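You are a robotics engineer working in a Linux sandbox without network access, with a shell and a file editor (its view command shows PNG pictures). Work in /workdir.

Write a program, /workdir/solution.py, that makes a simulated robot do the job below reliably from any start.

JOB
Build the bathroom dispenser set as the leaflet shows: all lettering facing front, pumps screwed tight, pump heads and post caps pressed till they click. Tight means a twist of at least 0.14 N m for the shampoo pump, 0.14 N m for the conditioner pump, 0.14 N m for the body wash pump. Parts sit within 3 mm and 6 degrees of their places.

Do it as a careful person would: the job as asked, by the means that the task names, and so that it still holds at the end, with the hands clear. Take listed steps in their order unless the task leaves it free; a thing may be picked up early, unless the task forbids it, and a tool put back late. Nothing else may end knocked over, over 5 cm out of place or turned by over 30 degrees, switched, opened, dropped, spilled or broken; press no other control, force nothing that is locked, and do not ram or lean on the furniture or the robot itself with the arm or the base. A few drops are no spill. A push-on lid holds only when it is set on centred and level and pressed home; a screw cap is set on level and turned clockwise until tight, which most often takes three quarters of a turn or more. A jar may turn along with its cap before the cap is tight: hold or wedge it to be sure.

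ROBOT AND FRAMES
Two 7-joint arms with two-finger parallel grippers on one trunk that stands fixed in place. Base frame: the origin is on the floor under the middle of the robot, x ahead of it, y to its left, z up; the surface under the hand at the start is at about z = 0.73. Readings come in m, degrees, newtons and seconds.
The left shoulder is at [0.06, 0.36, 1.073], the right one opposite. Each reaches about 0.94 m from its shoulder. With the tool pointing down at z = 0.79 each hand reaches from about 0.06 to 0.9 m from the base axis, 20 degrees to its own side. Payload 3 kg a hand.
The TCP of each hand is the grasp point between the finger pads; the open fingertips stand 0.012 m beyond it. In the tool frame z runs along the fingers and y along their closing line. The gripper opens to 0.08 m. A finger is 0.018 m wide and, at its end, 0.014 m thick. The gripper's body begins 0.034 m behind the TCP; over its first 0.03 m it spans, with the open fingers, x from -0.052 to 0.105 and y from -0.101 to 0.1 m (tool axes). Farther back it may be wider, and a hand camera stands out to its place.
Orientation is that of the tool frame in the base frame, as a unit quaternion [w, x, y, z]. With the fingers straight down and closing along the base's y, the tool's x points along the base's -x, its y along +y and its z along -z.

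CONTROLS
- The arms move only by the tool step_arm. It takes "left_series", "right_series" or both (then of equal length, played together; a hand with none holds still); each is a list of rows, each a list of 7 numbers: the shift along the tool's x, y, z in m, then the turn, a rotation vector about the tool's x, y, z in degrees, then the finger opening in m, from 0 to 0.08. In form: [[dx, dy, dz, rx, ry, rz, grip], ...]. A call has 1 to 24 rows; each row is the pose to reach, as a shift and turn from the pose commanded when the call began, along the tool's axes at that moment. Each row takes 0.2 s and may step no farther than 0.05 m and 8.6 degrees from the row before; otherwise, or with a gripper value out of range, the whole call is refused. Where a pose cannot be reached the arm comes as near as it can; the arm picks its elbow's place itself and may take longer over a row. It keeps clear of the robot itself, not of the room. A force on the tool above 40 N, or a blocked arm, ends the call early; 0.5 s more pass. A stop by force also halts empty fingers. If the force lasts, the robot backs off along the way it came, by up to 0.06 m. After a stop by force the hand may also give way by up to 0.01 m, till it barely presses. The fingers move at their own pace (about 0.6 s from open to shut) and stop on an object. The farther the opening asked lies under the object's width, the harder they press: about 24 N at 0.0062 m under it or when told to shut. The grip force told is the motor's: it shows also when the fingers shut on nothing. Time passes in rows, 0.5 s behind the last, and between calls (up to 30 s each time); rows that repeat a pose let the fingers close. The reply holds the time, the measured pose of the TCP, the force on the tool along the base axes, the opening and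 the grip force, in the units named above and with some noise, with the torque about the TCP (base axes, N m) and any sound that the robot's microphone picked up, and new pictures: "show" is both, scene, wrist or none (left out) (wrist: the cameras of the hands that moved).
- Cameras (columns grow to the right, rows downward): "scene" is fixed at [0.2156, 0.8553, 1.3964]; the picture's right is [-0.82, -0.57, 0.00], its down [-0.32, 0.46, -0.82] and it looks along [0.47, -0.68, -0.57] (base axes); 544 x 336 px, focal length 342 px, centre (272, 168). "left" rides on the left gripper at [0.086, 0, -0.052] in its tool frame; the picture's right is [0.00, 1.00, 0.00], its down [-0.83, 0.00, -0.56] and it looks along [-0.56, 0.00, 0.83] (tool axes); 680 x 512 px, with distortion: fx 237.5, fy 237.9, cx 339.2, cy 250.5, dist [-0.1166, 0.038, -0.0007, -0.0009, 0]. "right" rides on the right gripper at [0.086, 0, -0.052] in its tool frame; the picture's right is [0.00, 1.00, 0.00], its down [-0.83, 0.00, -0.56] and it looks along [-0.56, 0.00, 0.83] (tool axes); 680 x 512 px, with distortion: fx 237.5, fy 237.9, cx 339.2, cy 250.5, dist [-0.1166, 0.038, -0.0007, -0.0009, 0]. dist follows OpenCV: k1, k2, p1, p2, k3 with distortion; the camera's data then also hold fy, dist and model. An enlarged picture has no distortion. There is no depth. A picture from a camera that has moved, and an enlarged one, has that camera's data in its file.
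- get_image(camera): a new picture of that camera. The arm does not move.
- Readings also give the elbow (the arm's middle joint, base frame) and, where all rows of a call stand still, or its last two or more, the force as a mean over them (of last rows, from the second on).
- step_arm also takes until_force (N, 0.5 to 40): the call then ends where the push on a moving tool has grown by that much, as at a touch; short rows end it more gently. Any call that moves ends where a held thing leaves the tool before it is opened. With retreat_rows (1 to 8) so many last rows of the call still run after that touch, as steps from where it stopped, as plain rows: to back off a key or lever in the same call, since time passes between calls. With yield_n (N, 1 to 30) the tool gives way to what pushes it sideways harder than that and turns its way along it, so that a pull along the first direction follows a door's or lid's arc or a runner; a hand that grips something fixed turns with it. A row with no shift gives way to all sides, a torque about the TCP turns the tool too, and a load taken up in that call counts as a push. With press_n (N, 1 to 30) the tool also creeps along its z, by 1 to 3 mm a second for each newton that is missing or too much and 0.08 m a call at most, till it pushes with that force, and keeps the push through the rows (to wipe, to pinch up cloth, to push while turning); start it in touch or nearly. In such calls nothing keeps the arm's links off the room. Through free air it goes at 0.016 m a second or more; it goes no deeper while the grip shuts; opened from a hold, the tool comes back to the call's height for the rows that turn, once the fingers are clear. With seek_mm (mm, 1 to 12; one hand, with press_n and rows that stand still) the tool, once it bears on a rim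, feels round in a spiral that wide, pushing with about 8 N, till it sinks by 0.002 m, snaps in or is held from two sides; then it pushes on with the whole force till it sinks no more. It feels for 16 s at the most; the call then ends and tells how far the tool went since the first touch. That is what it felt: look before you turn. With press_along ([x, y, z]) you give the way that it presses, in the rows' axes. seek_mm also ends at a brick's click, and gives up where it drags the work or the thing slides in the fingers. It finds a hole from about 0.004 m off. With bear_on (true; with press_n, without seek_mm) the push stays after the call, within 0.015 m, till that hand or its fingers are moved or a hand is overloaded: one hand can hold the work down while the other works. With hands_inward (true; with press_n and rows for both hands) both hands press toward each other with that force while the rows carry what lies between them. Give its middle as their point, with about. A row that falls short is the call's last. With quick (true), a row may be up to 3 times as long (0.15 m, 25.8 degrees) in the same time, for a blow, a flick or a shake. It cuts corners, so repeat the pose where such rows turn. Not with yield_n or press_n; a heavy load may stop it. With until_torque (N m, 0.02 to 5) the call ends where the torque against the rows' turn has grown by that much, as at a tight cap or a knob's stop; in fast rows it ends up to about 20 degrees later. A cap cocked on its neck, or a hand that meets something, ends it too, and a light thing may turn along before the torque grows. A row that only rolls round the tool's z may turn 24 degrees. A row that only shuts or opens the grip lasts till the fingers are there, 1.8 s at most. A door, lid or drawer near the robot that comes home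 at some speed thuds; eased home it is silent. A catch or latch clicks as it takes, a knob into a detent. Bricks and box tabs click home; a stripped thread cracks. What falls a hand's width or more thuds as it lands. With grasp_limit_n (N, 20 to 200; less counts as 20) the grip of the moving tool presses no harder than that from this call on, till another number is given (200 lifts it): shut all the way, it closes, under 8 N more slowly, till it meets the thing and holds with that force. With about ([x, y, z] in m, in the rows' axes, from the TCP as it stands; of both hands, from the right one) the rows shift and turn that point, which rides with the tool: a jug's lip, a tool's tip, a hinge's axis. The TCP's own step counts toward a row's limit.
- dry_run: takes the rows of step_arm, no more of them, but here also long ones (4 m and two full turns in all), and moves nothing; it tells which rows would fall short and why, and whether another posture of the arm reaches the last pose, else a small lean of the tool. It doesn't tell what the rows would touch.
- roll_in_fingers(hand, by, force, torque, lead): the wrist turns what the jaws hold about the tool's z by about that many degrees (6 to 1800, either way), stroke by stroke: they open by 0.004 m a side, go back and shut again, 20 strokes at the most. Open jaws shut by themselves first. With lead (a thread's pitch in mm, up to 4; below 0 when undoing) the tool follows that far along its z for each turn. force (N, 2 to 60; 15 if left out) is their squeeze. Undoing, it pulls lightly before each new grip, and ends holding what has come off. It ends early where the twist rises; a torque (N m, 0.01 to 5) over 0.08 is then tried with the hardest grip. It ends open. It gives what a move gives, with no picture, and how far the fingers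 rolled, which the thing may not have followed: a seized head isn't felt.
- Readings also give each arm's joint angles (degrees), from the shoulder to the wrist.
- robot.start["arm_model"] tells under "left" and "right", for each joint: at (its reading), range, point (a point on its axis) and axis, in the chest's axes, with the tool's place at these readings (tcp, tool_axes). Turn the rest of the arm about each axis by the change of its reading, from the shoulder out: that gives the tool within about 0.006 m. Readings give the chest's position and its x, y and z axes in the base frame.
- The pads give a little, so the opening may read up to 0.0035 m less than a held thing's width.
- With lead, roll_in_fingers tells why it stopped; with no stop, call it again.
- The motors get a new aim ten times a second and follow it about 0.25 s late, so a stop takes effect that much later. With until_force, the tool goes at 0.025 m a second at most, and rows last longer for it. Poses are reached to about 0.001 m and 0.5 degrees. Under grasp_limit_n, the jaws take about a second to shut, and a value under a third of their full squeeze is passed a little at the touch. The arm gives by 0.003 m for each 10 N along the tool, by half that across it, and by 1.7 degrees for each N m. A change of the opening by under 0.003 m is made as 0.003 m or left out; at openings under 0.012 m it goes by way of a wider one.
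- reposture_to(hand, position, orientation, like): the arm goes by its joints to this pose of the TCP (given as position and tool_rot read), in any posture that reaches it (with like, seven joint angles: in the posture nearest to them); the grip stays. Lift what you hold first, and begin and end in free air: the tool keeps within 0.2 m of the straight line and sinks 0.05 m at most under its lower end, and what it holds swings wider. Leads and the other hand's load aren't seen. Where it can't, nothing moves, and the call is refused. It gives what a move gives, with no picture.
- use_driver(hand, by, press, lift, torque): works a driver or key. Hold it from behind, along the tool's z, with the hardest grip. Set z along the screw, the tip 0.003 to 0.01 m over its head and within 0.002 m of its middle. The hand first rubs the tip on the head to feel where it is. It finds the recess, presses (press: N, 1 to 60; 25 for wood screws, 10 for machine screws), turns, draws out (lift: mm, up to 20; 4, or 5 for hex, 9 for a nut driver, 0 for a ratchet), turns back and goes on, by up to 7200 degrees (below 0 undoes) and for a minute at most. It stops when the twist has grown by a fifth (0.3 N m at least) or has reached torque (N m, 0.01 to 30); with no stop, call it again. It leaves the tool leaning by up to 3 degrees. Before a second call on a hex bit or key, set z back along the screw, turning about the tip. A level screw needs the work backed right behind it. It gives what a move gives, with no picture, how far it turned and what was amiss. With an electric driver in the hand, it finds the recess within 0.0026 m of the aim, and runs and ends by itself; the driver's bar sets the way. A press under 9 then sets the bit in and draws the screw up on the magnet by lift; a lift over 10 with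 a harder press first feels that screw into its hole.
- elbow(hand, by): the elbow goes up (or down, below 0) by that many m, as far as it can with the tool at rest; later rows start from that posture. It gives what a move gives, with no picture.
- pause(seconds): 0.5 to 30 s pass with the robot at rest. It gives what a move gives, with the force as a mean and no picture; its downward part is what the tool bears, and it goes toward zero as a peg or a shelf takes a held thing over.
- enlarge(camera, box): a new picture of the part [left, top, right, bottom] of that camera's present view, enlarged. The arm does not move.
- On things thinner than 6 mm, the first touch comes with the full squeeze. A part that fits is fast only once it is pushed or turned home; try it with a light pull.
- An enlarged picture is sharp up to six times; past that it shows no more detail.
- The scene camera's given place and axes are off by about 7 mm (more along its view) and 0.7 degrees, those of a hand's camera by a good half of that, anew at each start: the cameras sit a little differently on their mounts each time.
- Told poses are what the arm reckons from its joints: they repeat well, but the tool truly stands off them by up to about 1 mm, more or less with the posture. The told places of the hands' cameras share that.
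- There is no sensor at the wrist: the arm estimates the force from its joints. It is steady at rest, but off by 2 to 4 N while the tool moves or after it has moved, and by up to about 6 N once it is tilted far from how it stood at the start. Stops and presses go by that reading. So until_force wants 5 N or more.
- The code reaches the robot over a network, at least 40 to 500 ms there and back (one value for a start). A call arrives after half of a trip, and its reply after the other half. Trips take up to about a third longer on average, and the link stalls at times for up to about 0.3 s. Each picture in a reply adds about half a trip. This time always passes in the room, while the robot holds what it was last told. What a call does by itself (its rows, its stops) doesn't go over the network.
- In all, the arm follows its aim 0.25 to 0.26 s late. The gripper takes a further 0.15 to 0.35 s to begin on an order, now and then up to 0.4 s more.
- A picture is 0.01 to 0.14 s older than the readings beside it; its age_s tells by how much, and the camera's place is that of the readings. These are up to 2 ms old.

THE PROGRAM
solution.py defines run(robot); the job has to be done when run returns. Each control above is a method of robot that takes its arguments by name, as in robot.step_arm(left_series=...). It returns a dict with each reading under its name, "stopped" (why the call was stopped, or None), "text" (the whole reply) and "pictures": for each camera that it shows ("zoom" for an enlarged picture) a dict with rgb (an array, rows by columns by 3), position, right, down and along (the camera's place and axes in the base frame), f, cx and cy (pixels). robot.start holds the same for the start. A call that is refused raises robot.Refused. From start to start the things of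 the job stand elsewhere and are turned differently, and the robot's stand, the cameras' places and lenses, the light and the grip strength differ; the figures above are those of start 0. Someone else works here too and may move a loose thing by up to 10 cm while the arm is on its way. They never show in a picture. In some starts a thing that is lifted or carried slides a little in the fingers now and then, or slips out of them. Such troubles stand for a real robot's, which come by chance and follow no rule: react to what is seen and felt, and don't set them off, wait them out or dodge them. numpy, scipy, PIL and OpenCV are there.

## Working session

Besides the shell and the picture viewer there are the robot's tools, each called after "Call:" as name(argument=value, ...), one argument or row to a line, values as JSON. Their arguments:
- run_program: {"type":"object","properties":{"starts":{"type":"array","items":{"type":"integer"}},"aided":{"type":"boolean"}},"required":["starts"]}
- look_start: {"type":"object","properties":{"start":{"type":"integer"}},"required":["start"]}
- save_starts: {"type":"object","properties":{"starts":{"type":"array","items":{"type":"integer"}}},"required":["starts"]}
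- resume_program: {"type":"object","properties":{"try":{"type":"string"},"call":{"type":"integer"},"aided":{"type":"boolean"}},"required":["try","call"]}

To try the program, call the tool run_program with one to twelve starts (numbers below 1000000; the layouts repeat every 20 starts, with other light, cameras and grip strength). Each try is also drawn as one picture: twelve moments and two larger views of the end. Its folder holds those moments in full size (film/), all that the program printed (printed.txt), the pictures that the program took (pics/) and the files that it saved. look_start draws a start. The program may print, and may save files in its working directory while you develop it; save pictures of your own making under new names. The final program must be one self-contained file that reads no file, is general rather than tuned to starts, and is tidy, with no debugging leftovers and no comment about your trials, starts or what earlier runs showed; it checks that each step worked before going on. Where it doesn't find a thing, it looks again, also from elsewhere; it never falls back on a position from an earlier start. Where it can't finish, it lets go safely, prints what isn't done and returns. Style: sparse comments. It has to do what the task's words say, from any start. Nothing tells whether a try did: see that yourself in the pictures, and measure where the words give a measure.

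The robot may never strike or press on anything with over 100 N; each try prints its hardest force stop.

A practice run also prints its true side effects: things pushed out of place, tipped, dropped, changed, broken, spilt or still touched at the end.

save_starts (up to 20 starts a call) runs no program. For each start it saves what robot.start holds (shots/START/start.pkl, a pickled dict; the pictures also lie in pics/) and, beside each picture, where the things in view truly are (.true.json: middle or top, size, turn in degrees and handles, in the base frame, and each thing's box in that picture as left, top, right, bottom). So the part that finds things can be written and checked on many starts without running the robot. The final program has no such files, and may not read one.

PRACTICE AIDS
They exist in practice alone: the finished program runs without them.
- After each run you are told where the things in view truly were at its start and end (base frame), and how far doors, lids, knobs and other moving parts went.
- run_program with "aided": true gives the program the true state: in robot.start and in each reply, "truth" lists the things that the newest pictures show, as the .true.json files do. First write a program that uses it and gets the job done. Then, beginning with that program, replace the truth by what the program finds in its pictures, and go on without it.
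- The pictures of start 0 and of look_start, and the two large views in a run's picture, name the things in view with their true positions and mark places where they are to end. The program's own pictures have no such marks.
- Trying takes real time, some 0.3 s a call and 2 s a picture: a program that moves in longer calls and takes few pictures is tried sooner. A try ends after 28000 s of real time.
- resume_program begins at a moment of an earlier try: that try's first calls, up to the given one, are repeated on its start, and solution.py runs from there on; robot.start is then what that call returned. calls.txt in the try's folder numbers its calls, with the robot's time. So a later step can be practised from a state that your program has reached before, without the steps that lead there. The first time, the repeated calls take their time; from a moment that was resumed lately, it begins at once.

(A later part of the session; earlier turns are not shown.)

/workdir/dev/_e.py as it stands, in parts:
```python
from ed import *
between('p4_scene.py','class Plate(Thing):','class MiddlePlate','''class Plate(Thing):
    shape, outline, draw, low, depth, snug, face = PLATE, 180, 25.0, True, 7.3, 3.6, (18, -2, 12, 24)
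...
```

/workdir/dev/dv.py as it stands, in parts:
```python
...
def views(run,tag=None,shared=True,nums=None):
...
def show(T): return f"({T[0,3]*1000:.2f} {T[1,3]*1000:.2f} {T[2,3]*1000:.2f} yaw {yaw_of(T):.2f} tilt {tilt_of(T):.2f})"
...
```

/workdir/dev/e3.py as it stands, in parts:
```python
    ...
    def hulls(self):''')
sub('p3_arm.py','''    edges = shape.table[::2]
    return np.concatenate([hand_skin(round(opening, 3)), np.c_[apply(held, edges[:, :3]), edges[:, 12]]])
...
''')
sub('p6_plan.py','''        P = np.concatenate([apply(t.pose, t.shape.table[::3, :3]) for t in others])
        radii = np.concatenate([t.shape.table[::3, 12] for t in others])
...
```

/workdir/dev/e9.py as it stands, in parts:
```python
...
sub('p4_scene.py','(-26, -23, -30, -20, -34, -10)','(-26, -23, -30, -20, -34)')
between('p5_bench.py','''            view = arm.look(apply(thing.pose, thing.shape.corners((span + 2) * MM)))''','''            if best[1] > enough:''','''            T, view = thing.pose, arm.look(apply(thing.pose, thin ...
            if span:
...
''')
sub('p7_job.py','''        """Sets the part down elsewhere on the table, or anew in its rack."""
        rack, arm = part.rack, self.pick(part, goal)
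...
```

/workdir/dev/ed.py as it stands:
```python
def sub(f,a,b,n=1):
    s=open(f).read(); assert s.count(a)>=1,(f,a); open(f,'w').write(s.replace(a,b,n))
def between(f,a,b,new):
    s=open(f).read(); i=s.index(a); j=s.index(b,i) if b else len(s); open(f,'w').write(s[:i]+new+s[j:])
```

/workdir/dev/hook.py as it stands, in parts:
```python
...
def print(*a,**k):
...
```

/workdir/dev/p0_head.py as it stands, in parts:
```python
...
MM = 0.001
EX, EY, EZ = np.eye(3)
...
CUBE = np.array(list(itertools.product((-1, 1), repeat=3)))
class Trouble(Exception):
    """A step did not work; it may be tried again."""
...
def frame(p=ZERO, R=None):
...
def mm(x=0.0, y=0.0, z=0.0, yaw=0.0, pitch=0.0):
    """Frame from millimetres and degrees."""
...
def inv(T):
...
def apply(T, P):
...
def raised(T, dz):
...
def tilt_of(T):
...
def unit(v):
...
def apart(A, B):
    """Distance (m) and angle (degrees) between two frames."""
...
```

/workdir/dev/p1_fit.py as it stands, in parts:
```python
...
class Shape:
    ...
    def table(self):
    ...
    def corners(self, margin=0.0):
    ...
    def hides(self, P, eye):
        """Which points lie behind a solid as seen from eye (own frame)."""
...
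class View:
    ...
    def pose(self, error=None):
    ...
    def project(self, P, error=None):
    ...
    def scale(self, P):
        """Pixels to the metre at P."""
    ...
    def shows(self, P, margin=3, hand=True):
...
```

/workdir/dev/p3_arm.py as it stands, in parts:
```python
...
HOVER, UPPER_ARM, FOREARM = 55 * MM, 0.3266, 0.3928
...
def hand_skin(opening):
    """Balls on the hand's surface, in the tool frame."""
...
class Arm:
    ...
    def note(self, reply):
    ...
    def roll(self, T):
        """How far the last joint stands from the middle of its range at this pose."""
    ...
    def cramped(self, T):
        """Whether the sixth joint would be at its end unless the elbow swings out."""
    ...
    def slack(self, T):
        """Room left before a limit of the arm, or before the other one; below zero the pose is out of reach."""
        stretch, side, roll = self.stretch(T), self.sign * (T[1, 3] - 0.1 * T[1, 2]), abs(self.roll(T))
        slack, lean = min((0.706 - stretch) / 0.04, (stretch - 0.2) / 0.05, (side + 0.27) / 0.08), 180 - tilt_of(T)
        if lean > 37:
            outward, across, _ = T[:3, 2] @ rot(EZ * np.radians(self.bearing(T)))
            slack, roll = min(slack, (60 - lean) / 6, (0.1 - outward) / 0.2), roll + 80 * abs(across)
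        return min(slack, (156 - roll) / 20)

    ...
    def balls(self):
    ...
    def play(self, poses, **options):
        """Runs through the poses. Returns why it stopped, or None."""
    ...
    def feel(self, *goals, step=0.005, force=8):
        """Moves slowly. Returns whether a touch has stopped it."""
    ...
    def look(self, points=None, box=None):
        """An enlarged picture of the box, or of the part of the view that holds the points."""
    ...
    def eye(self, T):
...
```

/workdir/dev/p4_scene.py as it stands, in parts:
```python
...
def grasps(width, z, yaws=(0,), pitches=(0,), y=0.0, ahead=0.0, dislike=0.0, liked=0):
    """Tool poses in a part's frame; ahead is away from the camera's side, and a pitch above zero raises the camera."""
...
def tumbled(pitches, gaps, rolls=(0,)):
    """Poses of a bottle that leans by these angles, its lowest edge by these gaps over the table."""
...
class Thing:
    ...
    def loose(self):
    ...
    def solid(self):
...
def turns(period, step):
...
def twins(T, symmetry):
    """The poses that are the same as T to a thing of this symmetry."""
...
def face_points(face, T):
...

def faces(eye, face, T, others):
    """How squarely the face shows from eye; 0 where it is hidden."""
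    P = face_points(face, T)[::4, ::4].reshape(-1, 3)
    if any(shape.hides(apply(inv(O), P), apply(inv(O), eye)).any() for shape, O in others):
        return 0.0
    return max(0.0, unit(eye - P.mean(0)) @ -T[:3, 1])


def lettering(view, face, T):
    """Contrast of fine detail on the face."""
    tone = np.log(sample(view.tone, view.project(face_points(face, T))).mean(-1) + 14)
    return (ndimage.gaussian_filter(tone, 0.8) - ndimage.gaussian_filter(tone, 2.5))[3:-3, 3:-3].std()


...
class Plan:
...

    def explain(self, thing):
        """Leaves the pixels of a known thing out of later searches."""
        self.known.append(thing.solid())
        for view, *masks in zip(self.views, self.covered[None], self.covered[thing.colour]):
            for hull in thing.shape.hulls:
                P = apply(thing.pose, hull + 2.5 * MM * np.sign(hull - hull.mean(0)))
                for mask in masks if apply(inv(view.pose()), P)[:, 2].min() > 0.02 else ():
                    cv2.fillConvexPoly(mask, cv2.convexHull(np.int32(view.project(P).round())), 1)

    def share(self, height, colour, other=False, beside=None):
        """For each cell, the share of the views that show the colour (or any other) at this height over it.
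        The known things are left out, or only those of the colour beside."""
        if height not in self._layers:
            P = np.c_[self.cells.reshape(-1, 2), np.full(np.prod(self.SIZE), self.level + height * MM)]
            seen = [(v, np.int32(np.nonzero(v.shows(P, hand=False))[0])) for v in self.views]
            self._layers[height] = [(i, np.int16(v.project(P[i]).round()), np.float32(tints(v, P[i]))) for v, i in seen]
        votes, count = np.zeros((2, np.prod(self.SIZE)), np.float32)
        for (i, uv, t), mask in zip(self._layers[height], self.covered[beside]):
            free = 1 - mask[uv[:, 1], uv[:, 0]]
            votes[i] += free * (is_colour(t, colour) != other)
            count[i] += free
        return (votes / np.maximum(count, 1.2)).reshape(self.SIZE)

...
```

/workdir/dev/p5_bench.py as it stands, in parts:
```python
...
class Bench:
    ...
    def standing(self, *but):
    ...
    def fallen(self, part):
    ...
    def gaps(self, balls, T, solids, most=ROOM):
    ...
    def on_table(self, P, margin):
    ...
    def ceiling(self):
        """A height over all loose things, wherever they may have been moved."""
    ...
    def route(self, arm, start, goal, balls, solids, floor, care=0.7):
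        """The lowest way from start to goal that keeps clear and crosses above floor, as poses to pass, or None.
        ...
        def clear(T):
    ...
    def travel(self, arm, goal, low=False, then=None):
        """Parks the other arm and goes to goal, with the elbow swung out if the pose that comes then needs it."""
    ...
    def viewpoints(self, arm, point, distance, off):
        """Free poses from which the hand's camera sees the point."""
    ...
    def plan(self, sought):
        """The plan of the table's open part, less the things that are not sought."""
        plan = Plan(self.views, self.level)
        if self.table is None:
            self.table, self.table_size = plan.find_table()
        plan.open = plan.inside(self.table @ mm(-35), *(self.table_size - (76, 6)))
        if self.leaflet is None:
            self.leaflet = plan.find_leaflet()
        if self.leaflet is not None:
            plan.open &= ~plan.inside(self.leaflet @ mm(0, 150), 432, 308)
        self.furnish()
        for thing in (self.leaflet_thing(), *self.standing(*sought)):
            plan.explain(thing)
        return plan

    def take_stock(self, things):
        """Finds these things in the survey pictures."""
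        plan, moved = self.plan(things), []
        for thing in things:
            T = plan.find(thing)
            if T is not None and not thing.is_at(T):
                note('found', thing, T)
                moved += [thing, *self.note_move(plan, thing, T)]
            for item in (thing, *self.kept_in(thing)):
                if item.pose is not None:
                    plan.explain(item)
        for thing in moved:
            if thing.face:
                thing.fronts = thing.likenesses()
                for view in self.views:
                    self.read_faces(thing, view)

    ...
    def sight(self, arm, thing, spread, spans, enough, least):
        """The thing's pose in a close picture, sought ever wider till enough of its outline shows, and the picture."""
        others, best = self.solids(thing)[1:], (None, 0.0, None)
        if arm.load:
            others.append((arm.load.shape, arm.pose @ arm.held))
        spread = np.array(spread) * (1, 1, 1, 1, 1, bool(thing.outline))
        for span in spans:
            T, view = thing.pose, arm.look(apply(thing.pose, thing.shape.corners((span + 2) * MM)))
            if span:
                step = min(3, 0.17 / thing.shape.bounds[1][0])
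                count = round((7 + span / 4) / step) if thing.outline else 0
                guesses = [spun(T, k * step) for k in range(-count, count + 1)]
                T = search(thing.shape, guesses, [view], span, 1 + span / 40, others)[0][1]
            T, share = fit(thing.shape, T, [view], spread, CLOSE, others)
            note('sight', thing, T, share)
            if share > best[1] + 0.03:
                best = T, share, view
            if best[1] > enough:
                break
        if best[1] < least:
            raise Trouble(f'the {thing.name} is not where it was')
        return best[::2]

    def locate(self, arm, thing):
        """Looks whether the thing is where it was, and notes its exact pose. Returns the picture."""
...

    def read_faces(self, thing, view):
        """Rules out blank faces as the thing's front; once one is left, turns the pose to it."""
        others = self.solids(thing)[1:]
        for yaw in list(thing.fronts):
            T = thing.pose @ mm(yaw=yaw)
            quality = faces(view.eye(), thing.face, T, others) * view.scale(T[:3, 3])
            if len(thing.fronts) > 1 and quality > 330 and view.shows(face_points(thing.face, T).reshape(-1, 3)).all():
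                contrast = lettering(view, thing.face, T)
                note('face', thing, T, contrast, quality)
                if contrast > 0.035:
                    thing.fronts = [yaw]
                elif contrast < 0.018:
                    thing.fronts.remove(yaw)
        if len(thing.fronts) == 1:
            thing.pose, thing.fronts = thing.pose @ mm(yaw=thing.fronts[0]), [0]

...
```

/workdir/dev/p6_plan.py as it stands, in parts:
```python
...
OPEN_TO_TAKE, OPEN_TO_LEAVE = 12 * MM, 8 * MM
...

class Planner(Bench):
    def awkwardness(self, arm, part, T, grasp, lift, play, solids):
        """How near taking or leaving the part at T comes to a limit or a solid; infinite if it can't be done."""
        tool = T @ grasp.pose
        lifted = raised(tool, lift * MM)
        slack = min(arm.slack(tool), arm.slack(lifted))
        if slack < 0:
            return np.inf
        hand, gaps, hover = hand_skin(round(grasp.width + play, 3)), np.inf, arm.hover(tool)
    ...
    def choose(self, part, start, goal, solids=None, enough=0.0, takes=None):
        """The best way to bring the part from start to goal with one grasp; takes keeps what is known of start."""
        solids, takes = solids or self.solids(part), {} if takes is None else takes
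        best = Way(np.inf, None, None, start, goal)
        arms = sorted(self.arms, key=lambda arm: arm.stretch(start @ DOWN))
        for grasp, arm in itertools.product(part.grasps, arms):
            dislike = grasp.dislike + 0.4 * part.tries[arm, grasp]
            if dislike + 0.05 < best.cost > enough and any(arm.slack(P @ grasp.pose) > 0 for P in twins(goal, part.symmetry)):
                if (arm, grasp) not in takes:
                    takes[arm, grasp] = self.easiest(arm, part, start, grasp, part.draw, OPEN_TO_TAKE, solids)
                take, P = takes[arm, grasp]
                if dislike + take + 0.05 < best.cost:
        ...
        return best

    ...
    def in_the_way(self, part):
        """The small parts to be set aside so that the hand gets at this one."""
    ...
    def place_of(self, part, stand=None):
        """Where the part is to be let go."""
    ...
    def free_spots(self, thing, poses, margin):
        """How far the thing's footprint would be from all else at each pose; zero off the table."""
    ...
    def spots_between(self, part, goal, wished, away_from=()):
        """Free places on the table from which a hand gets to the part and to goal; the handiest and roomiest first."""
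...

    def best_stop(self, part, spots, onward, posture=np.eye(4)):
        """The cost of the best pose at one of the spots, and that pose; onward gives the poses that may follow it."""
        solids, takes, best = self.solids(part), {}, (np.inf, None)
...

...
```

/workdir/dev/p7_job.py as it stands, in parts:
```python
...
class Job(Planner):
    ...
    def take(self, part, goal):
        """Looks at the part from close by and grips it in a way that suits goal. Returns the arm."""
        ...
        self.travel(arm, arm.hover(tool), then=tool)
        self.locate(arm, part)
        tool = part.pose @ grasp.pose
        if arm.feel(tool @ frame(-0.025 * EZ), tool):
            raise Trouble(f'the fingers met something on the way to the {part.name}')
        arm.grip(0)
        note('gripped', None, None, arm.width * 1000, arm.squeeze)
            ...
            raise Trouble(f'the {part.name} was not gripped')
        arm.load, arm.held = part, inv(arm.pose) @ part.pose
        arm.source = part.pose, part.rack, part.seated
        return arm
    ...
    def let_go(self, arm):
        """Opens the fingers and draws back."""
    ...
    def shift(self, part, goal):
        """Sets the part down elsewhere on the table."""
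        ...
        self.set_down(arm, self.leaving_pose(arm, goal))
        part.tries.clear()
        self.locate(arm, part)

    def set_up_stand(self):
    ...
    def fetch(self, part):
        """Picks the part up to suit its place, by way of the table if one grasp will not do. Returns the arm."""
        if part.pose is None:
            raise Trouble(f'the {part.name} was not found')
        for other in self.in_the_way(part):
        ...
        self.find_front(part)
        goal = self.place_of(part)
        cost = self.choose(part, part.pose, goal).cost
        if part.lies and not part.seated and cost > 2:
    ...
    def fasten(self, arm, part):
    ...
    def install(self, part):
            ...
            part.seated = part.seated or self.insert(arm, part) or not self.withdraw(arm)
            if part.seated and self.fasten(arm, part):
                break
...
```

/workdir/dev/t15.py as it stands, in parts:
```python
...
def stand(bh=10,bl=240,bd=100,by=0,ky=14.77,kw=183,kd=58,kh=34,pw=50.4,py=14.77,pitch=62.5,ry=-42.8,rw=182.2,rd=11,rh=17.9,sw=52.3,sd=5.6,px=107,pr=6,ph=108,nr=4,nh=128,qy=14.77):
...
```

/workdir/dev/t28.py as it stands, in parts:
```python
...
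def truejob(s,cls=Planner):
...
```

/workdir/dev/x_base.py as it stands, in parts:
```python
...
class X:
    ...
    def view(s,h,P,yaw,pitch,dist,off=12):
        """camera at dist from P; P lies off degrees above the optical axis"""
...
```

```bash
cd /workdir/dev; python3 - <<'E'
from ed import *
f='p4_scene.py'
between(f,'    def explain(self, thing):','    def share(','''    def explain(self, shape, T, colour=None):
        """Leaves the pixels of a known thing out of later searches."""
        self.known.append((shape, T))
        for view, *masks in zip(self.views, self.covered[None], self.covered[colour]):
            for hull in shape.hulls:
                P = apply(T, hull + 2.5 * MM * np.sign(hull - hull.mean(0)))
                for mask in masks if apply(inv(view.pose()), P)[:, 2].min() > 0.02 else ():
                    cv2.fillConvexPoly(mask, cv2.convexHull(np.int32(view.project(P).round())), 1)

''')
f='p5_bench.py'
sub(f,'''        for thing in (self.leaflet_thing(), *self.standing(*sought)):
            plan.explain(thing)
''','''        for solid in self.fixtures[1:]:
            plan.explain(*solid)
        for thing in self.standing(*sought):
            plan.explain(*thing.solid(), thing.colour)
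''')
sub(f,'plan.explain(item)','plan.explain(*item.solid(), item.colour)')
sub(f,'''        spread = np.array(spread) * (1, 1, 1, 1, 1, bool(thing.outline))
''','''        turnable = bool(thing.outline) or self.fallen(thing)
        spread = np.array(spread) * (1, 1, 1, 1, 1, turnable)
''')
sub(f,'count = round((7 + span / 4) / step) if thing.outline else 0','count = round((7 + span / 4) / step) * turnable')
between(f,'    def read_faces(',None,'''    def examine(self, part):
        """Looks from three sides how a part lies that may have tumbled."""
        middle, others = apply(part.pose, part.grasps[0].pose[:3, 3] * EZ), self.solids(part)[1:]
        options = [(arm, T) for arm in self.arms for distance in (0.22, 0.3)
                   for T in self.viewpoints(arm, middle, distance, 5) if not hidden(middle[None], arm.eye(T), others)]
        self.views = []
        while options and len(self.views) < 3:
            arm, T = min(options, key=lambda pair: pair[1][2, 3] + apart(pair[0].aim, pair[1])[0] / 5)
            arm.opening = 0.08
            self.travel(arm, T)
            self.views.append(arm.look(middle + 0.05 * CUBE))
            options = [pair for pair in options if apart(pair[1], T)[1] > 50]
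        if self.views:
            part.pose = None
            self.take_stock([part])

    def read_faces(self, thing, view):
        """Rules out blank faces as the thing's front, and turns its pose to the likeliest of the others."""
        others, fronts = self.solids(thing)[1:], [thing.pose @ F for F in thing.fronts]
        for T in fronts:
            quality = faces(view.eye(), thing.face, T, others) * view.scale(T[:3, 3])
            if len(fronts) > 1 and quality > 330 and view.shows(face_points(thing.face, T).reshape(-1, 3)).all():
                contrast = lettering(view, thing.face, T)
                note('face', thing, T, contrast, quality)
                if contrast > 0.035:
                    fronts = [T]
                elif contrast < 0.018:
                    fronts = [P for P in fronts if P is not T]
        thing.pose = min(fronts, key=lambda T: apart(T, self.stand.pose)[1])
        thing.fronts = [inv(thing.pose) @ T for T in fronts]

    def find_front(self, thing):
        """Looks round the thing till its lettered face is known, or known to be turned to the table."""
        been = []
        while len(thing.fronts) > 1 and any((thing.pose @ F)[2, 1] < 0.3 for F in thing.fronts):
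            middle, others = apply(thing.pose, EZ * MM * np.mean(thing.face[2:])), self.solids(thing)[1:]

            def worth(option):
                arm, T = option
                seen = [faces(arm.eye(T), thing.face, thing.pose @ F, others) for F in thing.fronts]
                return np.minimum(seen, 0.35).sum() - abs(arm.roll(T)) / 1e4 - apart(arm.aim, T)[0] / 20

            options = [(arm, T) for arm in self.arms for distance in (0.2, 0.28)
                       for T in self.viewpoints(arm, middle, distance, -10) if all(apart(T, B)[1] > 20 for B in been)]
            if not options or len(been) > 4:
                raise Trouble(f'the lettering of the {thing.name} was not seen')
            arm, T = max(options, key=worth)
            been.append(T)
            arm.opening = 0.08
            self.travel(arm, T)
            self.read_faces(thing, self.locate(arm, thing))
''')
f='p4_scene.py'
between(f,'def faces(eye','def lettering','''def hidden(P, eye, others):
    return any(shape.hides(apply(inv(O), P), apply(inv(O), eye)).any() for shape, O in others)


def faces(eye, face, T, others):
    """How squarely the face shows from eye; 0 where it is hidden."""
    P = face_points(face, T)[::4, ::4].reshape(-1, 3)
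    return 0.0 if hidden(P, eye, others) else max(0.0, unit(eye - P.mean(0)) @ -T[:3, 1])


''')
f='p3_arm.py'
sub(f,'        if lean > 37:\n','        if lean > 44 or lean > 37 and self.cramped(T):\n')
f='p6_plan.py'
sub(f,'itertools.product(part.grasps, arms)','itertools.product(part.grasps + part.rescues * bool(tilt_of(start) > 5), arms)')
between(f,'    def best_stop(',None,'''    def edge_spots(self, part):
        """Free places so near the table's front edge that the hand's camera can hang down before it."""
        spots = [self.table @ mm(60 - self.table_size[0] / 2, y) for y in range(-360, 361, 30)]
        room = self.free_spots(part, spots, 0.02)
        costs = [apart(T, part.pose)[0] + 8 * max(0.06 - r, 0) for T, r in zip(spots, room)]
        return [spots[k] for k in np.argsort(costs) if room[k] > 0.015]

    def best_stop(self, part, spots, onward, postures=(np.eye(4),), most=np.inf):
        """The cost of the best pose at one of the spots, and that pose.
        onward gives the poses that may follow it; getting to one of them counts for no more than most."""
        solids, takes, best = self.solids(part), {}, (np.inf, None)
        plain = self.choose(part, part.pose, part.pose, solids, 0.3, takes).cost
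        for spot in spots:
            if best[0] <= 1.5 + plain / 2 + self.fallen(part):
                break
            for T in poses_at(part, spot, postures):
                if self.gaps(part.shape.balls, T, solids[1:]).min() < 0.01 or not self.on_table(apply(T, part.shape.corners()), 0.02):
                    continue
                cost = self.choose(part, part.pose, T, solids, 0.3, takes).cost
                if cost + 0.1 < best[0]:
                    known = {}
                    cost += min(most, *(self.choose(part, T, goal, solids, 0.3, known).cost for goal in onward(spot)))
                    best = min(best, (cost, T), key=lambda pair: pair[0])
        return best

    def stopover(self, part, goal, away_from=()):
        """A free pose on the table by which the part can get to goal."""
        T = self.best_stop(part, self.spots_between(part, goal, 0.06, away_from), lambda _: [goal])[1]
        if T is None:
            raise Trouble(f'no way was found to bring the {part.name} to its place')
        return T

    def righting(self, part):
        """Where to set a fallen part down a quarter turn nearer to upright, or where to lay it first for that.
        None for a part that does not stand on the table and can go straight to its place."""
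        goal, up = self.place_of(part), part.pose[2, :3]
        now = max(part.rests, key=lambda P: max(T[2, :3] @ up for T in twins(P, part.symmetry)))
        better = [P for P in part.rests if abs(tilt_of(P) + 90 - max(tilt_of(now), 90)) < 5]
        spots, edge = self.spots_between(part, goal, 0.12), self.edge_spots(part) if part.rescues else []
        T = self.best_stop(part, spots + edge, lambda _: [goal], better, 4)[1]
        cost = self.choose(part, part.pose, goal if T is None else T).cost if T is not None or not better else np.inf
        if cost > 2.5:
            def onward(spot):
                return [P for at in edge or [spot] for P in poses_at(part, at, better)] or [goal]

            detour, P = self.best_stop(part, spots, onward, [now])
            if detour + 0.7 < cost:
                return P
        if not np.isfinite(cost):
            raise Trouble(f'no way was found to stand the {part.name} up')
        return T
''')
sub(f,'''class Planner(Bench):''','''def poses_at(part, spot, postures):
    return [spot @ mm(yaw=yaw) @ P for P in postures for yaw in turns(360 if tilt_of(P) > 5 else part.symmetry, 30)]


class Planner(Bench):''')
f='p7_job.py'
sub(f,'''        tool = part.pose @ grasp.pose
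        if arm.feel(tool @ frame(-0.025 * EZ), tool):
            raise Trouble(f'the fingers met something on the way to the {part.name}')
''','''        flat = apply(part.pose, part.shape.corners())[:, 2].max() < self.level + 6 * MM
        tool = raised(part.pose @ grasp.pose, -3 * MM * flat)
        if arm.feel(tool @ frame(-0.025 * EZ), tool) and apart(arm.pose, tool)[0] >= 6 * MM * flat:
            raise Trouble(f'the fingers met something on the way to the {part.name}')
        if flat:
            arm.play([arm.pose] * 3)
            note('flat', None, None, np.round((arm.pose - tool)[:3, 3] / MM, 1), np.round(arm.force, 1))
''')
sub(f,'''        arm.load, arm.held = part, inv(arm.pose) @ part.pose
        arm.source''','''        arm.load, arm.held = part, inv(grasp.pose) if flat else inv(arm.pose) @ part.pose
        arm.source''')
sub(f,'''        part.tries.clear()
        self.locate(arm, part)
''','''        self.locate(arm, part)
        part.tries.clear()
''')
between(f,'''        if part.pose is None:
            raise Trouble(f'the {part.name} was not found')''','''        goal = self.place_of(part)
        cost =''','''        if part.falls and part.tries and part.loose() and part.pose is not None:
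            self.examine(part)
        if part.pose is None:
            raise Trouble(f'the {part.name} was not found')
        for other in self.in_the_way(part):
            self.shift(other, self.stopover(other, self.place_of(other), [part.pose]))
        for _ in range(7):
            if part in self.plates or not self.fallen(part):
                self.find_front(part)
            stop = self.righting(part) if self.fallen(part) else None
            if stop is None:
                break
            self.shift(part, stop)
''')
sub(f,'''            if part.seated and self.fasten(arm, part):''','''            if part.seated and part in self.pumps and tilt_of(arm.pose) < 170:
                self.let_go(arm)
                arm = self.take(part, part.pose)
            if part.seated and self.fasten(arm, part):''')
E
sed -n '/def fetch/,/def fasten/p' p7_job.py; cat t64.py | head -60; cat t28.py
```

```text
    def fetch(self, part):
        """Picks the part up to suit its place, by way of the table if one grasp will not do. Returns the arm."""
        if part.falls and part.tries and part.loose() and part.pose is not None:
            self.examine(part)
        if part.pose is None:
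            raise Trouble(f'the {part.name} was not found')
        for other in self.in_the_way(part):
            self.shift(other, self.stopover(other, self.place_of(other), [part.pose]))
        for _ in range(7):
            if part in self.plates or not self.fallen(part):
                self.find_front(part)
            stop = self.righting(part) if self.fallen(part) else None
            if stop is None:
                break
            self.shift(part, stop)
        goal = self.place_of(part)
        cost = self.choose(part, part.pose, goal).cost
        if part.lies and not part.seated and cost > 2:
            detour, T = self.best_stop(part, self.spots_between(part, goal, 0.06), lambda _: [goal])
            if detour < cost:
                self.shift(part, T)
        return self.pick(part, goal)

    def fasten(self, arm, part):
# random falls
from t28 import *
import dv
dv.note=lambda *a:None
try: SP=pickle.load(open('SPOT.pkl','rb'))
except Exception:
    SP={}
    for s in LEAF: SP[s]=truejob(s).spot_for_stand()[1]
    pickle.dump(SP,open('SPOT.pkl','wb'))
BB=np.c_[BOTTLE.table[:,:3],BOTTLE.table[:,12]]
BB=np.concatenate([BB,skin(-20,20,-20,20,4,92,8,4)])
def fall(seed):
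    rng=np.random.default_rng(seed)
    while True:
        s=int(rng.integers(20)); J=truejob(s); J.level=J.stand.pose[2,3]; J.stand.pose=SP[s]; k=int(rng.integers(3))
        for b in J.bottles[:k]: b.pose=J.stand.pose@b.goal; b.seated=True
        b=J.bottles[k]; u=rng.uniform(0,.9); p=(1-u)*b.pose[:3,3]+u*(J.stand.pose@b.goal)[:3,3]
        yaw=rng.uniform(0,360); base=mm(p[0]/MM,p[1]/MM,J.level/MM,yaw)@mm(rng.uniform(0,40))
        sol=J.solids(b)[1:]
        if J.gaps(BB,base,sol).min()<0: continue
        T=None
        for pitch in range(10,91,2):
            P=base@mm(24)@mm(pitch=pitch)@mm(-24)
            if J.gaps(BB,P,sol).min()<0: break
            T=P
        if T is None or tilt_of(T)<28 or not J.on_table(apply(T,BOTTLE.corners()),0): continue
        b.pose=T; return s,J,b
if __name__=='__main__':
  for seed in (map(int,sys.argv[2:]) if sys.argv[1]=="l" else range(int(sys.argv[1]),int(sys.argv[2]))):
    s,J,b=fall(seed); t0=time.time(); out=[show(b.pose)]
    try:
        for o in J.in_the_way(b):
            S=J.stopover(o,J.place_of(o),[b.pose]); out.append(f'<{o.name} aside>'); o.pose=S
        for _ in range(3):
            if J.fallen(b):
                T=J.righting(b); w=J.choose(b,b.pose,T); 
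                arm=w.arm; arm.load,arm.held,arm.width=b,inv(w.grasp.pose),w.grasp.width
                a,c=raised(w.start@w.grasp.pose,.033),raised(w.goal@w.grasp.pose,.029)
                v=next(filter(None,(J.route(arm,a,c,arm.balls(),J.solids(),0.0,care) for care in(.7,.35,.1))),None); arm.load=None
                out.append(f'{arm.side[0]}{w.cost:.1f} {"lay" if tilt_of(T)>45 else "up"} lift {v and round((v[1][2,3]-a[2,3])*1000)} lean {180-tilt_of(a):.0f}/{180-tilt_of(c):.0f}'); b.pose=T
    except Trouble as t: out.append('FAIL')
    print(seed,s,*out,round(time.time()-t0),flush=True)
from dv import *
import dv
class Fake:
    def __init__(s,st): s.start=pickle.load(open(f'/workdir/shots/{st}/start.pkl','rb'))
def note(w,th,T,*a): print('   ',w,show(T),*[round(float(x),3) for x in a])
dv.note=note
LEAF=pickle.load(open('LEAF.pkl','rb'))
def truejob(s,cls=Planner):
    J=cls(Fake(s)); W=tworld(s)
    J.stand.pose=W['stand'][1]; J.bar.pose=W['bar'][1]; J.pump_rack.pose=W['prack'][1]; J.plate_rack.pose=W['nrack'][1]
    J.bar_rest.pose=J.bar.pose@mm(z=-12)
    for n,L in (('bottle',J.bottles),('cap',J.caps),('pump',J.pumps),('head',J.heads),('plate',J.plates)):
        for i,t in enumerate(L): t.pose=W[f'{n}{i}'][1]
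    J.leaflet,J.table,J.table_size=LEAF[s]; length,width=J.table_size
    J.fixtures=[(Shape(1000).box(0, 0, -40, 0, length, 3 * width),J.table),(Shape(1000).box(length / 2 + 50, 0, 0, 900, 100, 3 * width),J.table),(LEAFLET,J.leaflet@LEAFLET_LEAN)]
    return J
def trial(J,s):
    t0=time.time()
    print(s,show(J.stand.pose))
    aside,T=J.bottles_in_the_way(); c=0
    for b in aside:
        b.pose=J.stopover(b,T@b.goal,(T,J.stand.pose)); print('  aside',b.name,show(b.pose))
    w=J.choose(J.stand,J.stand.pose,T)
    lift=None
    if w.arm:
        arm=w.arm; arm.load,arm.held,arm.width=J.stand,inv(w.grasp.pose),.0576
        a,b=raised(w.start@w.grasp.pose,.015),raised(w.goal@w.grasp.pose,.015)
        v=J.route(arm,a,b,arm.balls(),J.solids(),0.0); arm.load=None; lift=v and round((v[1][2,3]-a[2,3])*1000+15)
    print('  ->',round(w.cost,1),show(T),w.arm and w.arm.side,'lift',lift,round(time.time()-t0,1))
    J.stand.pose=T; out=[]
    for p in J.parts:
      g=J.place_of(p)
      try:
        for o in J.in_the_way(p):
            S=J.stopover(o,J.place_of(o),[p.pose]); out.append(f'<{o.name} aside {J.choose(o,o.pose,S).cost:.1f}>'); o.pose=S
        w=J.choose(p,p.pose,g)
        if w.cost>2 and p.lies:
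            S=J.stopover(p,g); out.append(f'[{w.cost:.1f} via {J.choose(p,p.pose,S).cost:.1f}]'); p.pose=S; w=J.choose(p,p.pose,g)
        if not w.arm: raise Trouble('no way')
        out.append(f'{w.arm.side[0]}{w.cost:.2f}'+'C'*int(w.arm.cramped(w.start@w.grasp.pose)))
      except Trouble as t: out.append(f'FAIL({p.name})')
      p.pose=T@p.goal; p.seated=True
    print('  ',*out,round(time.time()-t0,1),flush=True)
if __name__=='__main__':
  for s in map(int,sys.argv[1:]) if sys.argv[1:] else LEAF: trial(truejob(s),s)
```

```bash
cd /workdir/dev; python3 - <<'E'
from ed import *
sub('p7_job.py','''            self.shift(part, stop)
        goal = self''','''            self.shift(part, stop)
        else:
            raise Trouble(f'the {part.name} could not be stood up')
        goal = self''')
E
cat > t74.py <<'E'
# random falls of small parts, real fetch on a dry job
from t28 import *
import dv
dv.note=lambda *a:None
SP=pickle.load(open('SPOT.pkl','rb'))
class Dry(Job):
    def find_front(s,p): pass
    def examine(s,p): pass
    def leg(s,p,goal,what):
        w=s.choose(p,p.pose,goal); arm=w.arm
        if arm is None: raise Trouble('no way')
        arm.load,arm.held,arm.width=p,inv(w.grasp.pose),w.grasp.width
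        a=raised(w.start@w.grasp.pose,(p.depth+10 if s.fallen(p) else p.draw)*MM); c=raised(w.goal@w.grasp.pose,(max(p.draw,p.depth)+5)*MM)
        v=next(filter(None,(s.route(arm,a,c,arm.balls(),s.solids(),0.0 if p.low else s.ceiling(),care) for care in(.7,.35,.1))),None); arm.load=None
        C=''.join('C' if arm.cramped(P@w.grasp.pose) else '' for P in (w.start,w.goal))
        s.out.append(f'[{what} {arm.side[0]}{w.cost:.1f}{C} {180-tilt_of(a):.0f}/{180-tilt_of(c):.0f} t{tilt_of(goal):.0f} @{goal[0,3]*1000:.0f},{goal[1,3]*1000:.0f}'+(']' if v else ' NOROUTE]'))
        p.pose=w.goal; p.rack=None
    def shift(s,p,goal): s.leg(p,goal,'' if p is s.part else p.name)
    def pick(s,p,goal): s.leg(p,goal,'put')
def fall(seed,kind):
    rng=np.random.default_rng(seed)
    while True:
        s=int(rng.integers(20)); J=truejob(s,Dry); J.level=J.stand.pose[2,3]; J.stand.pose=SP[s]; J.out=[]
        L=getattr(J,kind); b=J.part=L[int(rng.integers(len(L)))]
        for q in J.parts[:J.parts.index(b)]: q.pose=J.stand.pose@q.goal; q.seated=True; q.rack=None
        u=rng.uniform(0,1); p=(1-u)*b.pose[:3,3]+u*(J.stand.pose@b.goal)[:3,3]
        P=b.rests[int(rng.choice(len(b.rests),p={'plates':(.1,.42,.42,.06),'heads':(0,.4,.4,.2),'caps':(0,.8,.2),'pumps':(.5,.5)}[kind]))]
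        yaw=rng.uniform(0,360) if kind!='plates' or rng.random()<.3 else -90+rng.normal(0,25)
        T=mm(p[0]/MM,p[1]/MM,J.level/MM)@mm(*rng.normal(0,50 if kind=='pumps' else 22,2),0,yaw)@P
        if J.gaps(b.shape.balls,T,J.solids(b)[1:]).min()<0.001 or not J.on_table(apply(T,b.shape.corners()),0): continue
        b.pose=T; b.rack=None; return s,J,b
if __name__=='__main__':
  for seed in (map(int,sys.argv[3:]) if sys.argv[2]=="l" else range(int(sys.argv[2]),int(sys.argv[3]))):
    s,J,b=fall(seed,sys.argv[1]); t0=time.time(); first=show(inv(J.stand.pose)@b.pose)
    try: J.fetch(b)
    except Trouble as t: J.out.append('FAIL')
    print(seed,s,b.name[:4],first.replace('.00',''),*J.out,round(time.time()-t0),flush=True)
E
export OMP_NUM_THREADS=1; (timeout 560 python3 t74.py plates 0 20 > /tmp/o1 2>&1 &); timeout 560 python3 t74.py pumps 0 20 > /tmp/o2 2>&1; sleep 5; cat /tmp/o2; cat /tmp/o1
```

```text
0 17 cond (126.94 93.14 15.70 yaw 125.95 tilt 90) FAIL 3
1 5 body (197.01 10 15.66 yaw 90.92 tilt 81.10) FAIL 3
2 14 cond (119 109.14 15.70 yaw -42.05 tilt 90) FAIL 2
3 8 cond (-11.72 147.69 15.66 yaw 134.26 tilt 81.10) [ r0.0 9/9 t81 @500,-398] [put r0.6 38/43 t0 @608,-34] 4
4 14 body (200.49 2.77 15.66 yaw 119.10 tilt 81.10) [ r0.0 9/9 t81 @540,-412] [put r0.6 38/43 t0 @596,-22] 5
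5 13 cond (76.71 120.73 15.66 yaw 136.45 tilt 81.10) [put l1.8 38/43 t0 @552,-30] 3
6 8 cond (52.54 180.78 15.70 yaw -75.18 tilt 90) [ r0.1 0/0 t90 @500,-398] [put r1.0 47/43 t0 @608,-34] 5
7 5 cond (164.97 -0.46 15.70 yaw 150.26 tilt 90) FAIL 2
8 2 sham (69.44 99.35 15.66 yaw -107.73 tilt 81.10) [ r0.0 9/9 t81 @468,180] [put r0.7 38/43 t0 @627,98] 9
9 2 body (129.91 79.46 15.66 yaw -60.38 tilt 81.10) FAIL 2
10 15 body (233.96 -250.60 15.66 yaw 83.74 tilt 81.10) FAIL 1
11 8 cond (62.97 109.75 15.66 yaw 41.05 tilt 81.10) [ r0.1 11/11 t81 @504,-397] [put r0.6 38/43 t0 @608,-34] 4
12 12 sham (-44.30 130.50 15.70 yaw -168.46 tilt 90) FAIL 1
13 6 sham (18.47 119.81 15.66 yaw -126.20 tilt 81.10) [ l1.5 9/9 t81 @680,172] [put l0.7 38/43 t0 @523,132] 7
14 7 cond (66.62 223.29 15.70 yaw -127.04 tilt 90) FAIL 1
15 8 body (60.42 125.09 15.70 yaw 1.60 tilt 90) FAIL 2
16 10 cond (218.77 206.58 15.70 yaw -144.69 tilt 90) FAIL 1
17 14 body (297.63 56.66 15.66 yaw -137.49 tilt 81.10) [put r0.6 38/43 t0 @596,-22] 2
18 17 cond (-35.26 120.91 15.70 yaw 149.78 tilt 90) [ l1.9 20/20 t90 @700,428] [put l1.4 47/43 t0 @554,72] 6
19 19 body (151.74 3.31 15.70 yaw 52.89 tilt 90) [ r1.3 20/20 t90 @500,-368] [put r0.9 47/43 t0 @630,-30] 7
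0 19 body (-139.09 -70.23 2 yaw -5.97 tilt 90) [ r1.2 0/0 t90 @508,-233] [ r0.7 47/43 t0 @500,-270] [put r0.0 26/26 t0 @574,-37] 43
1 5 cond (-66.95 -96.74 0 yaw 4.67 tilt 0) [put l0.0 26/26 t0 @515,69] 0
2 10 sham (-150.23 -51.14 2 yaw 30.39 tilt 90) FAIL 1
3 1 body (-207.65 71.57 2 yaw -16.49 tilt 90) [ l0.9 47/43 t0 @409,-134] [put l0.0 26/26 t0 @515,-134] 6
4 14 body (-141.25 -22.54 28 yaw -51.35 tilt 180) FAIL 1
```

```bash
cd /workdir/dev; cat /tmp/o1; cat top.py | head -40; cat > t75.py <<'E'
from t74 import *
kind=sys.argv[1]; ims=[]
for seed in map(int,sys.argv[2:]):
    s,J,b=fall(seed,kind); names=['table','wall','leaflet']+[t.name for t in J.standing(b)]+['self']
    print('==',seed,s,show(b.pose))
    for g in b.rescues:
        for P in twins(b.pose,b.symmetry):
            tool=P@g.pose; lean=180-tilt_of(tool)
            if lean>50 or abs(tool[2,1])>.25: continue
            hand=hand_skin(round(g.width+OPEN_TO_TAKE,3)); gaps=np.min([J.gaps(hand,Q,J.solids(b)+[b.solid()]) for Q in (tool,tool@frame(-.03*EZ),tool@frame(-HOVER*EZ),raised(tool,b.draw*MM))],0)
            print(f'   w{g.width*1000:.0f} lean {lean:.0f} cam {tool[2,0]:.1f} slack',[f'{min(a.slack(tool),a.slack(raised(tool,b.draw*MM))):.1f}' for a in J.arms],[f'{n} {x*1000:.1f}' for n,x in zip(names,gaps) if x<.002])
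E
python3 t75.py pumps 0 1 2 7 9 10 2>&1 | cut -c1-200
```

```text
0 19 body (-139.09 -70.23 2 yaw -5.97 tilt 90) [ r1.2 0/0 t90 @508,-233] [ r0.7 47/43 t0 @500,-270] [put r0.0 26/26 t0 @574,-37] 43
1 5 cond (-66.95 -96.74 0 yaw 4.67 tilt 0) [put l0.0 26/26 t0 @515,69] 0
2 10 sham (-150.23 -51.14 2 yaw 30.39 tilt 90) FAIL 1
3 1 body (-207.65 71.57 2 yaw -16.49 tilt 90) [ l0.9 47/43 t0 @409,-134] [put l0.0 26/26 t0 @515,-134] 6
4 14 body (-141.25 -22.54 28 yaw -51.35 tilt 180) FAIL 1
import cv2,numpy as np
def top(J,mark=(),extra=(),k=0.9):
    from dv import apply,MM
    H,W=int(640*k),int(1000*k); im=np.full((H,W,3),255,np.uint8)
    def px(P): return np.int32(np.c_[(600-P[:,1]*1000)*k,(1000-P[:,0]*1000)*k])
    items=[(s,T,(150,150,150)) for s,T in J.fixtures[2:]]+[(t.shape,t.pose,(255,0,0) if t in mark else (0,0,0)) for t in J.things if t.pose is not None]+[(s,T,(0,0,255)) for s,T in extra]
    for s,T,c in items:
        for h in s.hulls: cv2.polylines(im,[cv2.convexHull(px(apply(T,h)))],True,c,1,cv2.LINE_AA)
    return im
== 0 17 (557.19 -76.51 745.70 yaw 5.95 tilt 90.00)
   w31 lean 47 cam -0.7 slack ['0.8', '-0.4'] ['table -22.9', 'leaflet 0.4', 'pump rack -8.6']
   w31 lean 47 cam 0.7 slack ['0.8', '-0.4'] ['table 0.4', 'leaflet 0.4', 'pump rack -8.6']
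   w31 lean 20 cam -0.3 slack ['2.1', '1.6'] ['table 1.0', 'pump rack -11.2', 'body wash bottle -5.0']
   w31 lean 20 cam 0.3 slack ['3.3', '1.6'] ['table 1.0', 'pump rack -11.2', 'body wash bottle -5.0']
   w31 lean 0 cam 0.0 slack ['2.2', '2.4'] ['pump rack -7.3', 'body wash bottle -15.4', 'lock bar -6.2']
   w31 lean 0 cam 0.0 slack ['4.3', '2.4'] ['pump rack -7.3', 'body wash bottle -15.4', 'lock bar -6.2']
   w31 lean 20 cam 0.3 slack ['2.4', '2.4'] ['table 1.0', 'pump rack -7.7', 'stand -6.7', 'body wash bottle -22.3', 'lock bar -8.8', 'right post cap -7.1']
   w31 lean 20 cam -0.3 slack ['4.2', '2.4'] ['table 1.0', 'pump rack 0.8', 'stand -6.7', 'body wash bottle -22.3', 'lock bar -8.8', 'right post cap -7.1', 'self -0.3']
== 1 5 (595.70 -118.02 745.66 yaw 9.92 tilt 81.10)
   w31 lean 38 cam -0.6 slack ['1.1', '-0.9'] ['table -22.6', 'pump rack -11.7', 'stand 1.3']
   w31 lean 38 cam 0.6 slack ['1.1', '-0.9'] ['pump rack -11.7', 'stand 1.3']
   w31 lean 11 cam -0.2 slack ['1.7', '0.9'] ['pump rack -6.4', 'stand -6.2', 'lock bar -6.5', 'right post cap -9.0']
   w31 lean 11 cam 0.2 slack ['3.7', '0.9'] ['pump rack -7.4', 'stand -6.2', 'lock bar -6.5', 'right post cap -9.0']
   w31 lean 9 cam 0.2 slack ['1.8', '1.9'] ['pump rack -7.6', 'stand -5.8', 'lock bar -6.4', 'right post cap -6.9']
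   w31 lean 9 cam -0.2 slack ['4.8', '1.9'] ['pump rack -6.4', 'stand -5.8', 'lock bar -6.4', 'right post cap -6.9']
   w31 lean 29 cam 0.5 slack ['1.9', '1.8'] ['table 1.7', 'pump rack -6.1', 'stand -6.4', 'lock bar 0.2']
   w31 lean 29 cam -0.5 slack ['4.6', '1.8'] ['table -6.5', 'stand -6.4', 'lock bar 0.2', 'self -0.3']
== 2 14 (689.14 -79.00 745.70 yaw -132.05 tilt 90.00)
   w31 lean 47 cam -0.7 slack ['-2.6', '-2.1'] ['table -22.1', 'stand -8.3', 'body wash bottle -17.7', 'lock bar -2.9', 'conditioner pump head 1.3', 'right post cap -9.6']
   w31 lean 47 cam 0.7 slack ['-2.6', '0.2'] ['table 1.2', 'stand -8.3', 'body wash bottle -17.7', 'lock bar -2.9', 'conditioner pump head -4.6', 'right post cap -9.6']
   w31 lean 20 cam -0.3 slack ['3.8', '0.5'] ['table 1.7', 'stand -7.8', 'body wash bottle -20.0', 'lock bar -7.1', 'right post cap -2.3']
   w31 lean 20 cam 0.3 slack ['-0.3', '0.5'] ['table 1.7', 'stand -7.8', 'body wash bottle -20.0', 'lock bar -7.1', 'right post cap -2.3']
   w31 lean 0 cam 0.0 slack ['2.5', '0.4'] ['body wash bottle -18.9', 'lock bar -6.2']
   w31 lean 0 cam 0.0 slack ['-0.2', '0.4'] ['body wash bottle -18.9', 'lock bar -6.2']
   w31 lean 20 cam 0.3 slack ['0.8', '0.1'] ['table 1.7', 'body wash bottle -15.8', 'lock bar -2.4']
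   w31 lean 20 cam -0.3 slack ['-0.0', '0.1'] ['table 1.7', 'body wash bottle -15.8', 'lock bar -2.4', 'self -0.3']
== 7 5 (580.35 -88.01 745.70 yaw 69.26 tilt 90.00)
   w31 lean 47 cam -0.7 slack ['-2.2', '0.1'] ['table -22.6', 'stand -8.1', 'conditioner bottle -13.9', 'body wash bottle -28.2', 'lock bar -11.5', 'right post cap -8.4']
   w31 lean 47 cam 0.7 slack ['1.1', '-2.2'] ['table 0.8', 'stand -13.7', 'conditioner bottle -13.9', 'body wash bottle -28.2', 'lock bar -11.5', 'right post cap -6.9']
   w31 lean 20 cam -0.3 slack ['-0.8', '2.8'] ['table 1.3', 'pump rack -7.8', 'stand -14.6', 'body wash bottle -8.1', 'lock bar -11.0', 'right post cap -3.0']
   w31 lean 20 cam 0.3 slack ['3.3', '0.4'] ['table 1.3', 'pump rack -7.8', 'stand -8.1', 'body wash bottle -9.2', 'lock bar -11.0', 'right post cap -3.0']
   w31 lean 0 cam 0.0 slack ['-1.0', '2.4'] ['pump rack -6.4', 'stand 0.1', 'body wash bottle -8.4', 'lock bar -8.9', 'right post cap -5.3']
   w31 lean 0 cam 0.0 slack ['4.4', '0.1'] ['pump rack -6.4', 'stand -7.6', 'lock bar -8.9', 'right post cap -9.7']
   w31 lean 20 cam 0.3 slack ['-1.1', '1.8'] ['table 1.3', 'pump rack -7.7', 'stand -8.2', 'body wash bottle -8.4', 'lock bar -6.6', 'right post cap -9.1']
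   w31 lean 20 cam -0.3 slack ['4.8', '-0.2'] ['table 1.3', 'pump rack -7.7', 'shampoo pump head -5.3', 'self -0.3']
== 9 2 (655.70 -101.73 745.66 yaw -160.38 tilt 81.10)
   w31 lean 38 cam -0.6 slack ['-2.6', '1.8'] ['table -22.6', 'stand -6.5', 'body wash bottle -22.2', 'lock bar -8.1', 'right post cap -1.9']
   w31 lean 38 cam 0.6 slack ['-2.6', '1.8'] ['stand -6.5', 'body wash bottle -22.2', 'lock bar -8.1', 'right post cap -1.9']
   w31 lean 11 cam -0.2 slack ['4.3', '1.3'] ['pump rack -6.4', 'stand -6.4', 'body wash bottle -22.4', 'lock bar -11.4', 'right post cap -5.2']
   w31 lean 11 cam 0.2 slack ['1.3', '1.3'] ['pump rack -6.4', 'stand -6.4', 'body wash bottle -22.4', 'lock bar -11.4', 'right post cap -5.2']
   w31 lean 9 cam 0.2 slack ['2.7', '0.4'] ['pump rack -7.7', 'stand -3.0', 'body wash bottle -22.4', 'lock bar -6.4']
   w31 lean 9 cam -0.2 slack ['1.2', '0.4'] ['pump rack -7.7', 'stand -3.0', 'body wash bottle -22.4', 'lock bar -6.4']
   w31 lean 29 cam 0.5 slack ['0.8', '-0.7'] ['table 1.8', 'pump rack -7.9', 'stand -1.2', 'body wash bottle -13.7']
   w31 lean 29 cam -0.5 slack ['0.8', '-0.7'] ['table -6.4', 'pump rack -7.9', 'stand -1.2', 'body wash bottle -13.7', 'self -0.3']
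== 10 15 (657.32 -174.01 745.66 yaw 53.74 tilt 81.10)
   w31 lean 38 cam -0.6 slack ['-0.5', '-0.6'] ['table -22.2', 'pump rack -11.7']
   w31 lean 38 cam 0.6 slack ['0.7', '-0.6'] ['pump rack -11.7']
   w31 lean 11 cam -0.2 slack ['-0.6', '-0.4'] ['pump rack -5.7']
   w31 lean 11 cam 0.2 slack ['2.9', '-0.4'] ['pump rack -5.7']
   w31 lean 9 cam 0.2 slack ['-0.8', '-0.5'] ['pump rack -5.2']
   w31 lean 9 cam -0.2 slack ['4.3', '-0.5'] ['pump rack -5.2']
   w31 lean 29 cam 0.5 slack ['-1.0', '-0.9'] ['pump rack -7.5']
   w31 lean 29 cam -0.5 slack ['5.1', '-0.9'] ['table -6.1', 'pump rack -7.5', 'self -0.3']
```

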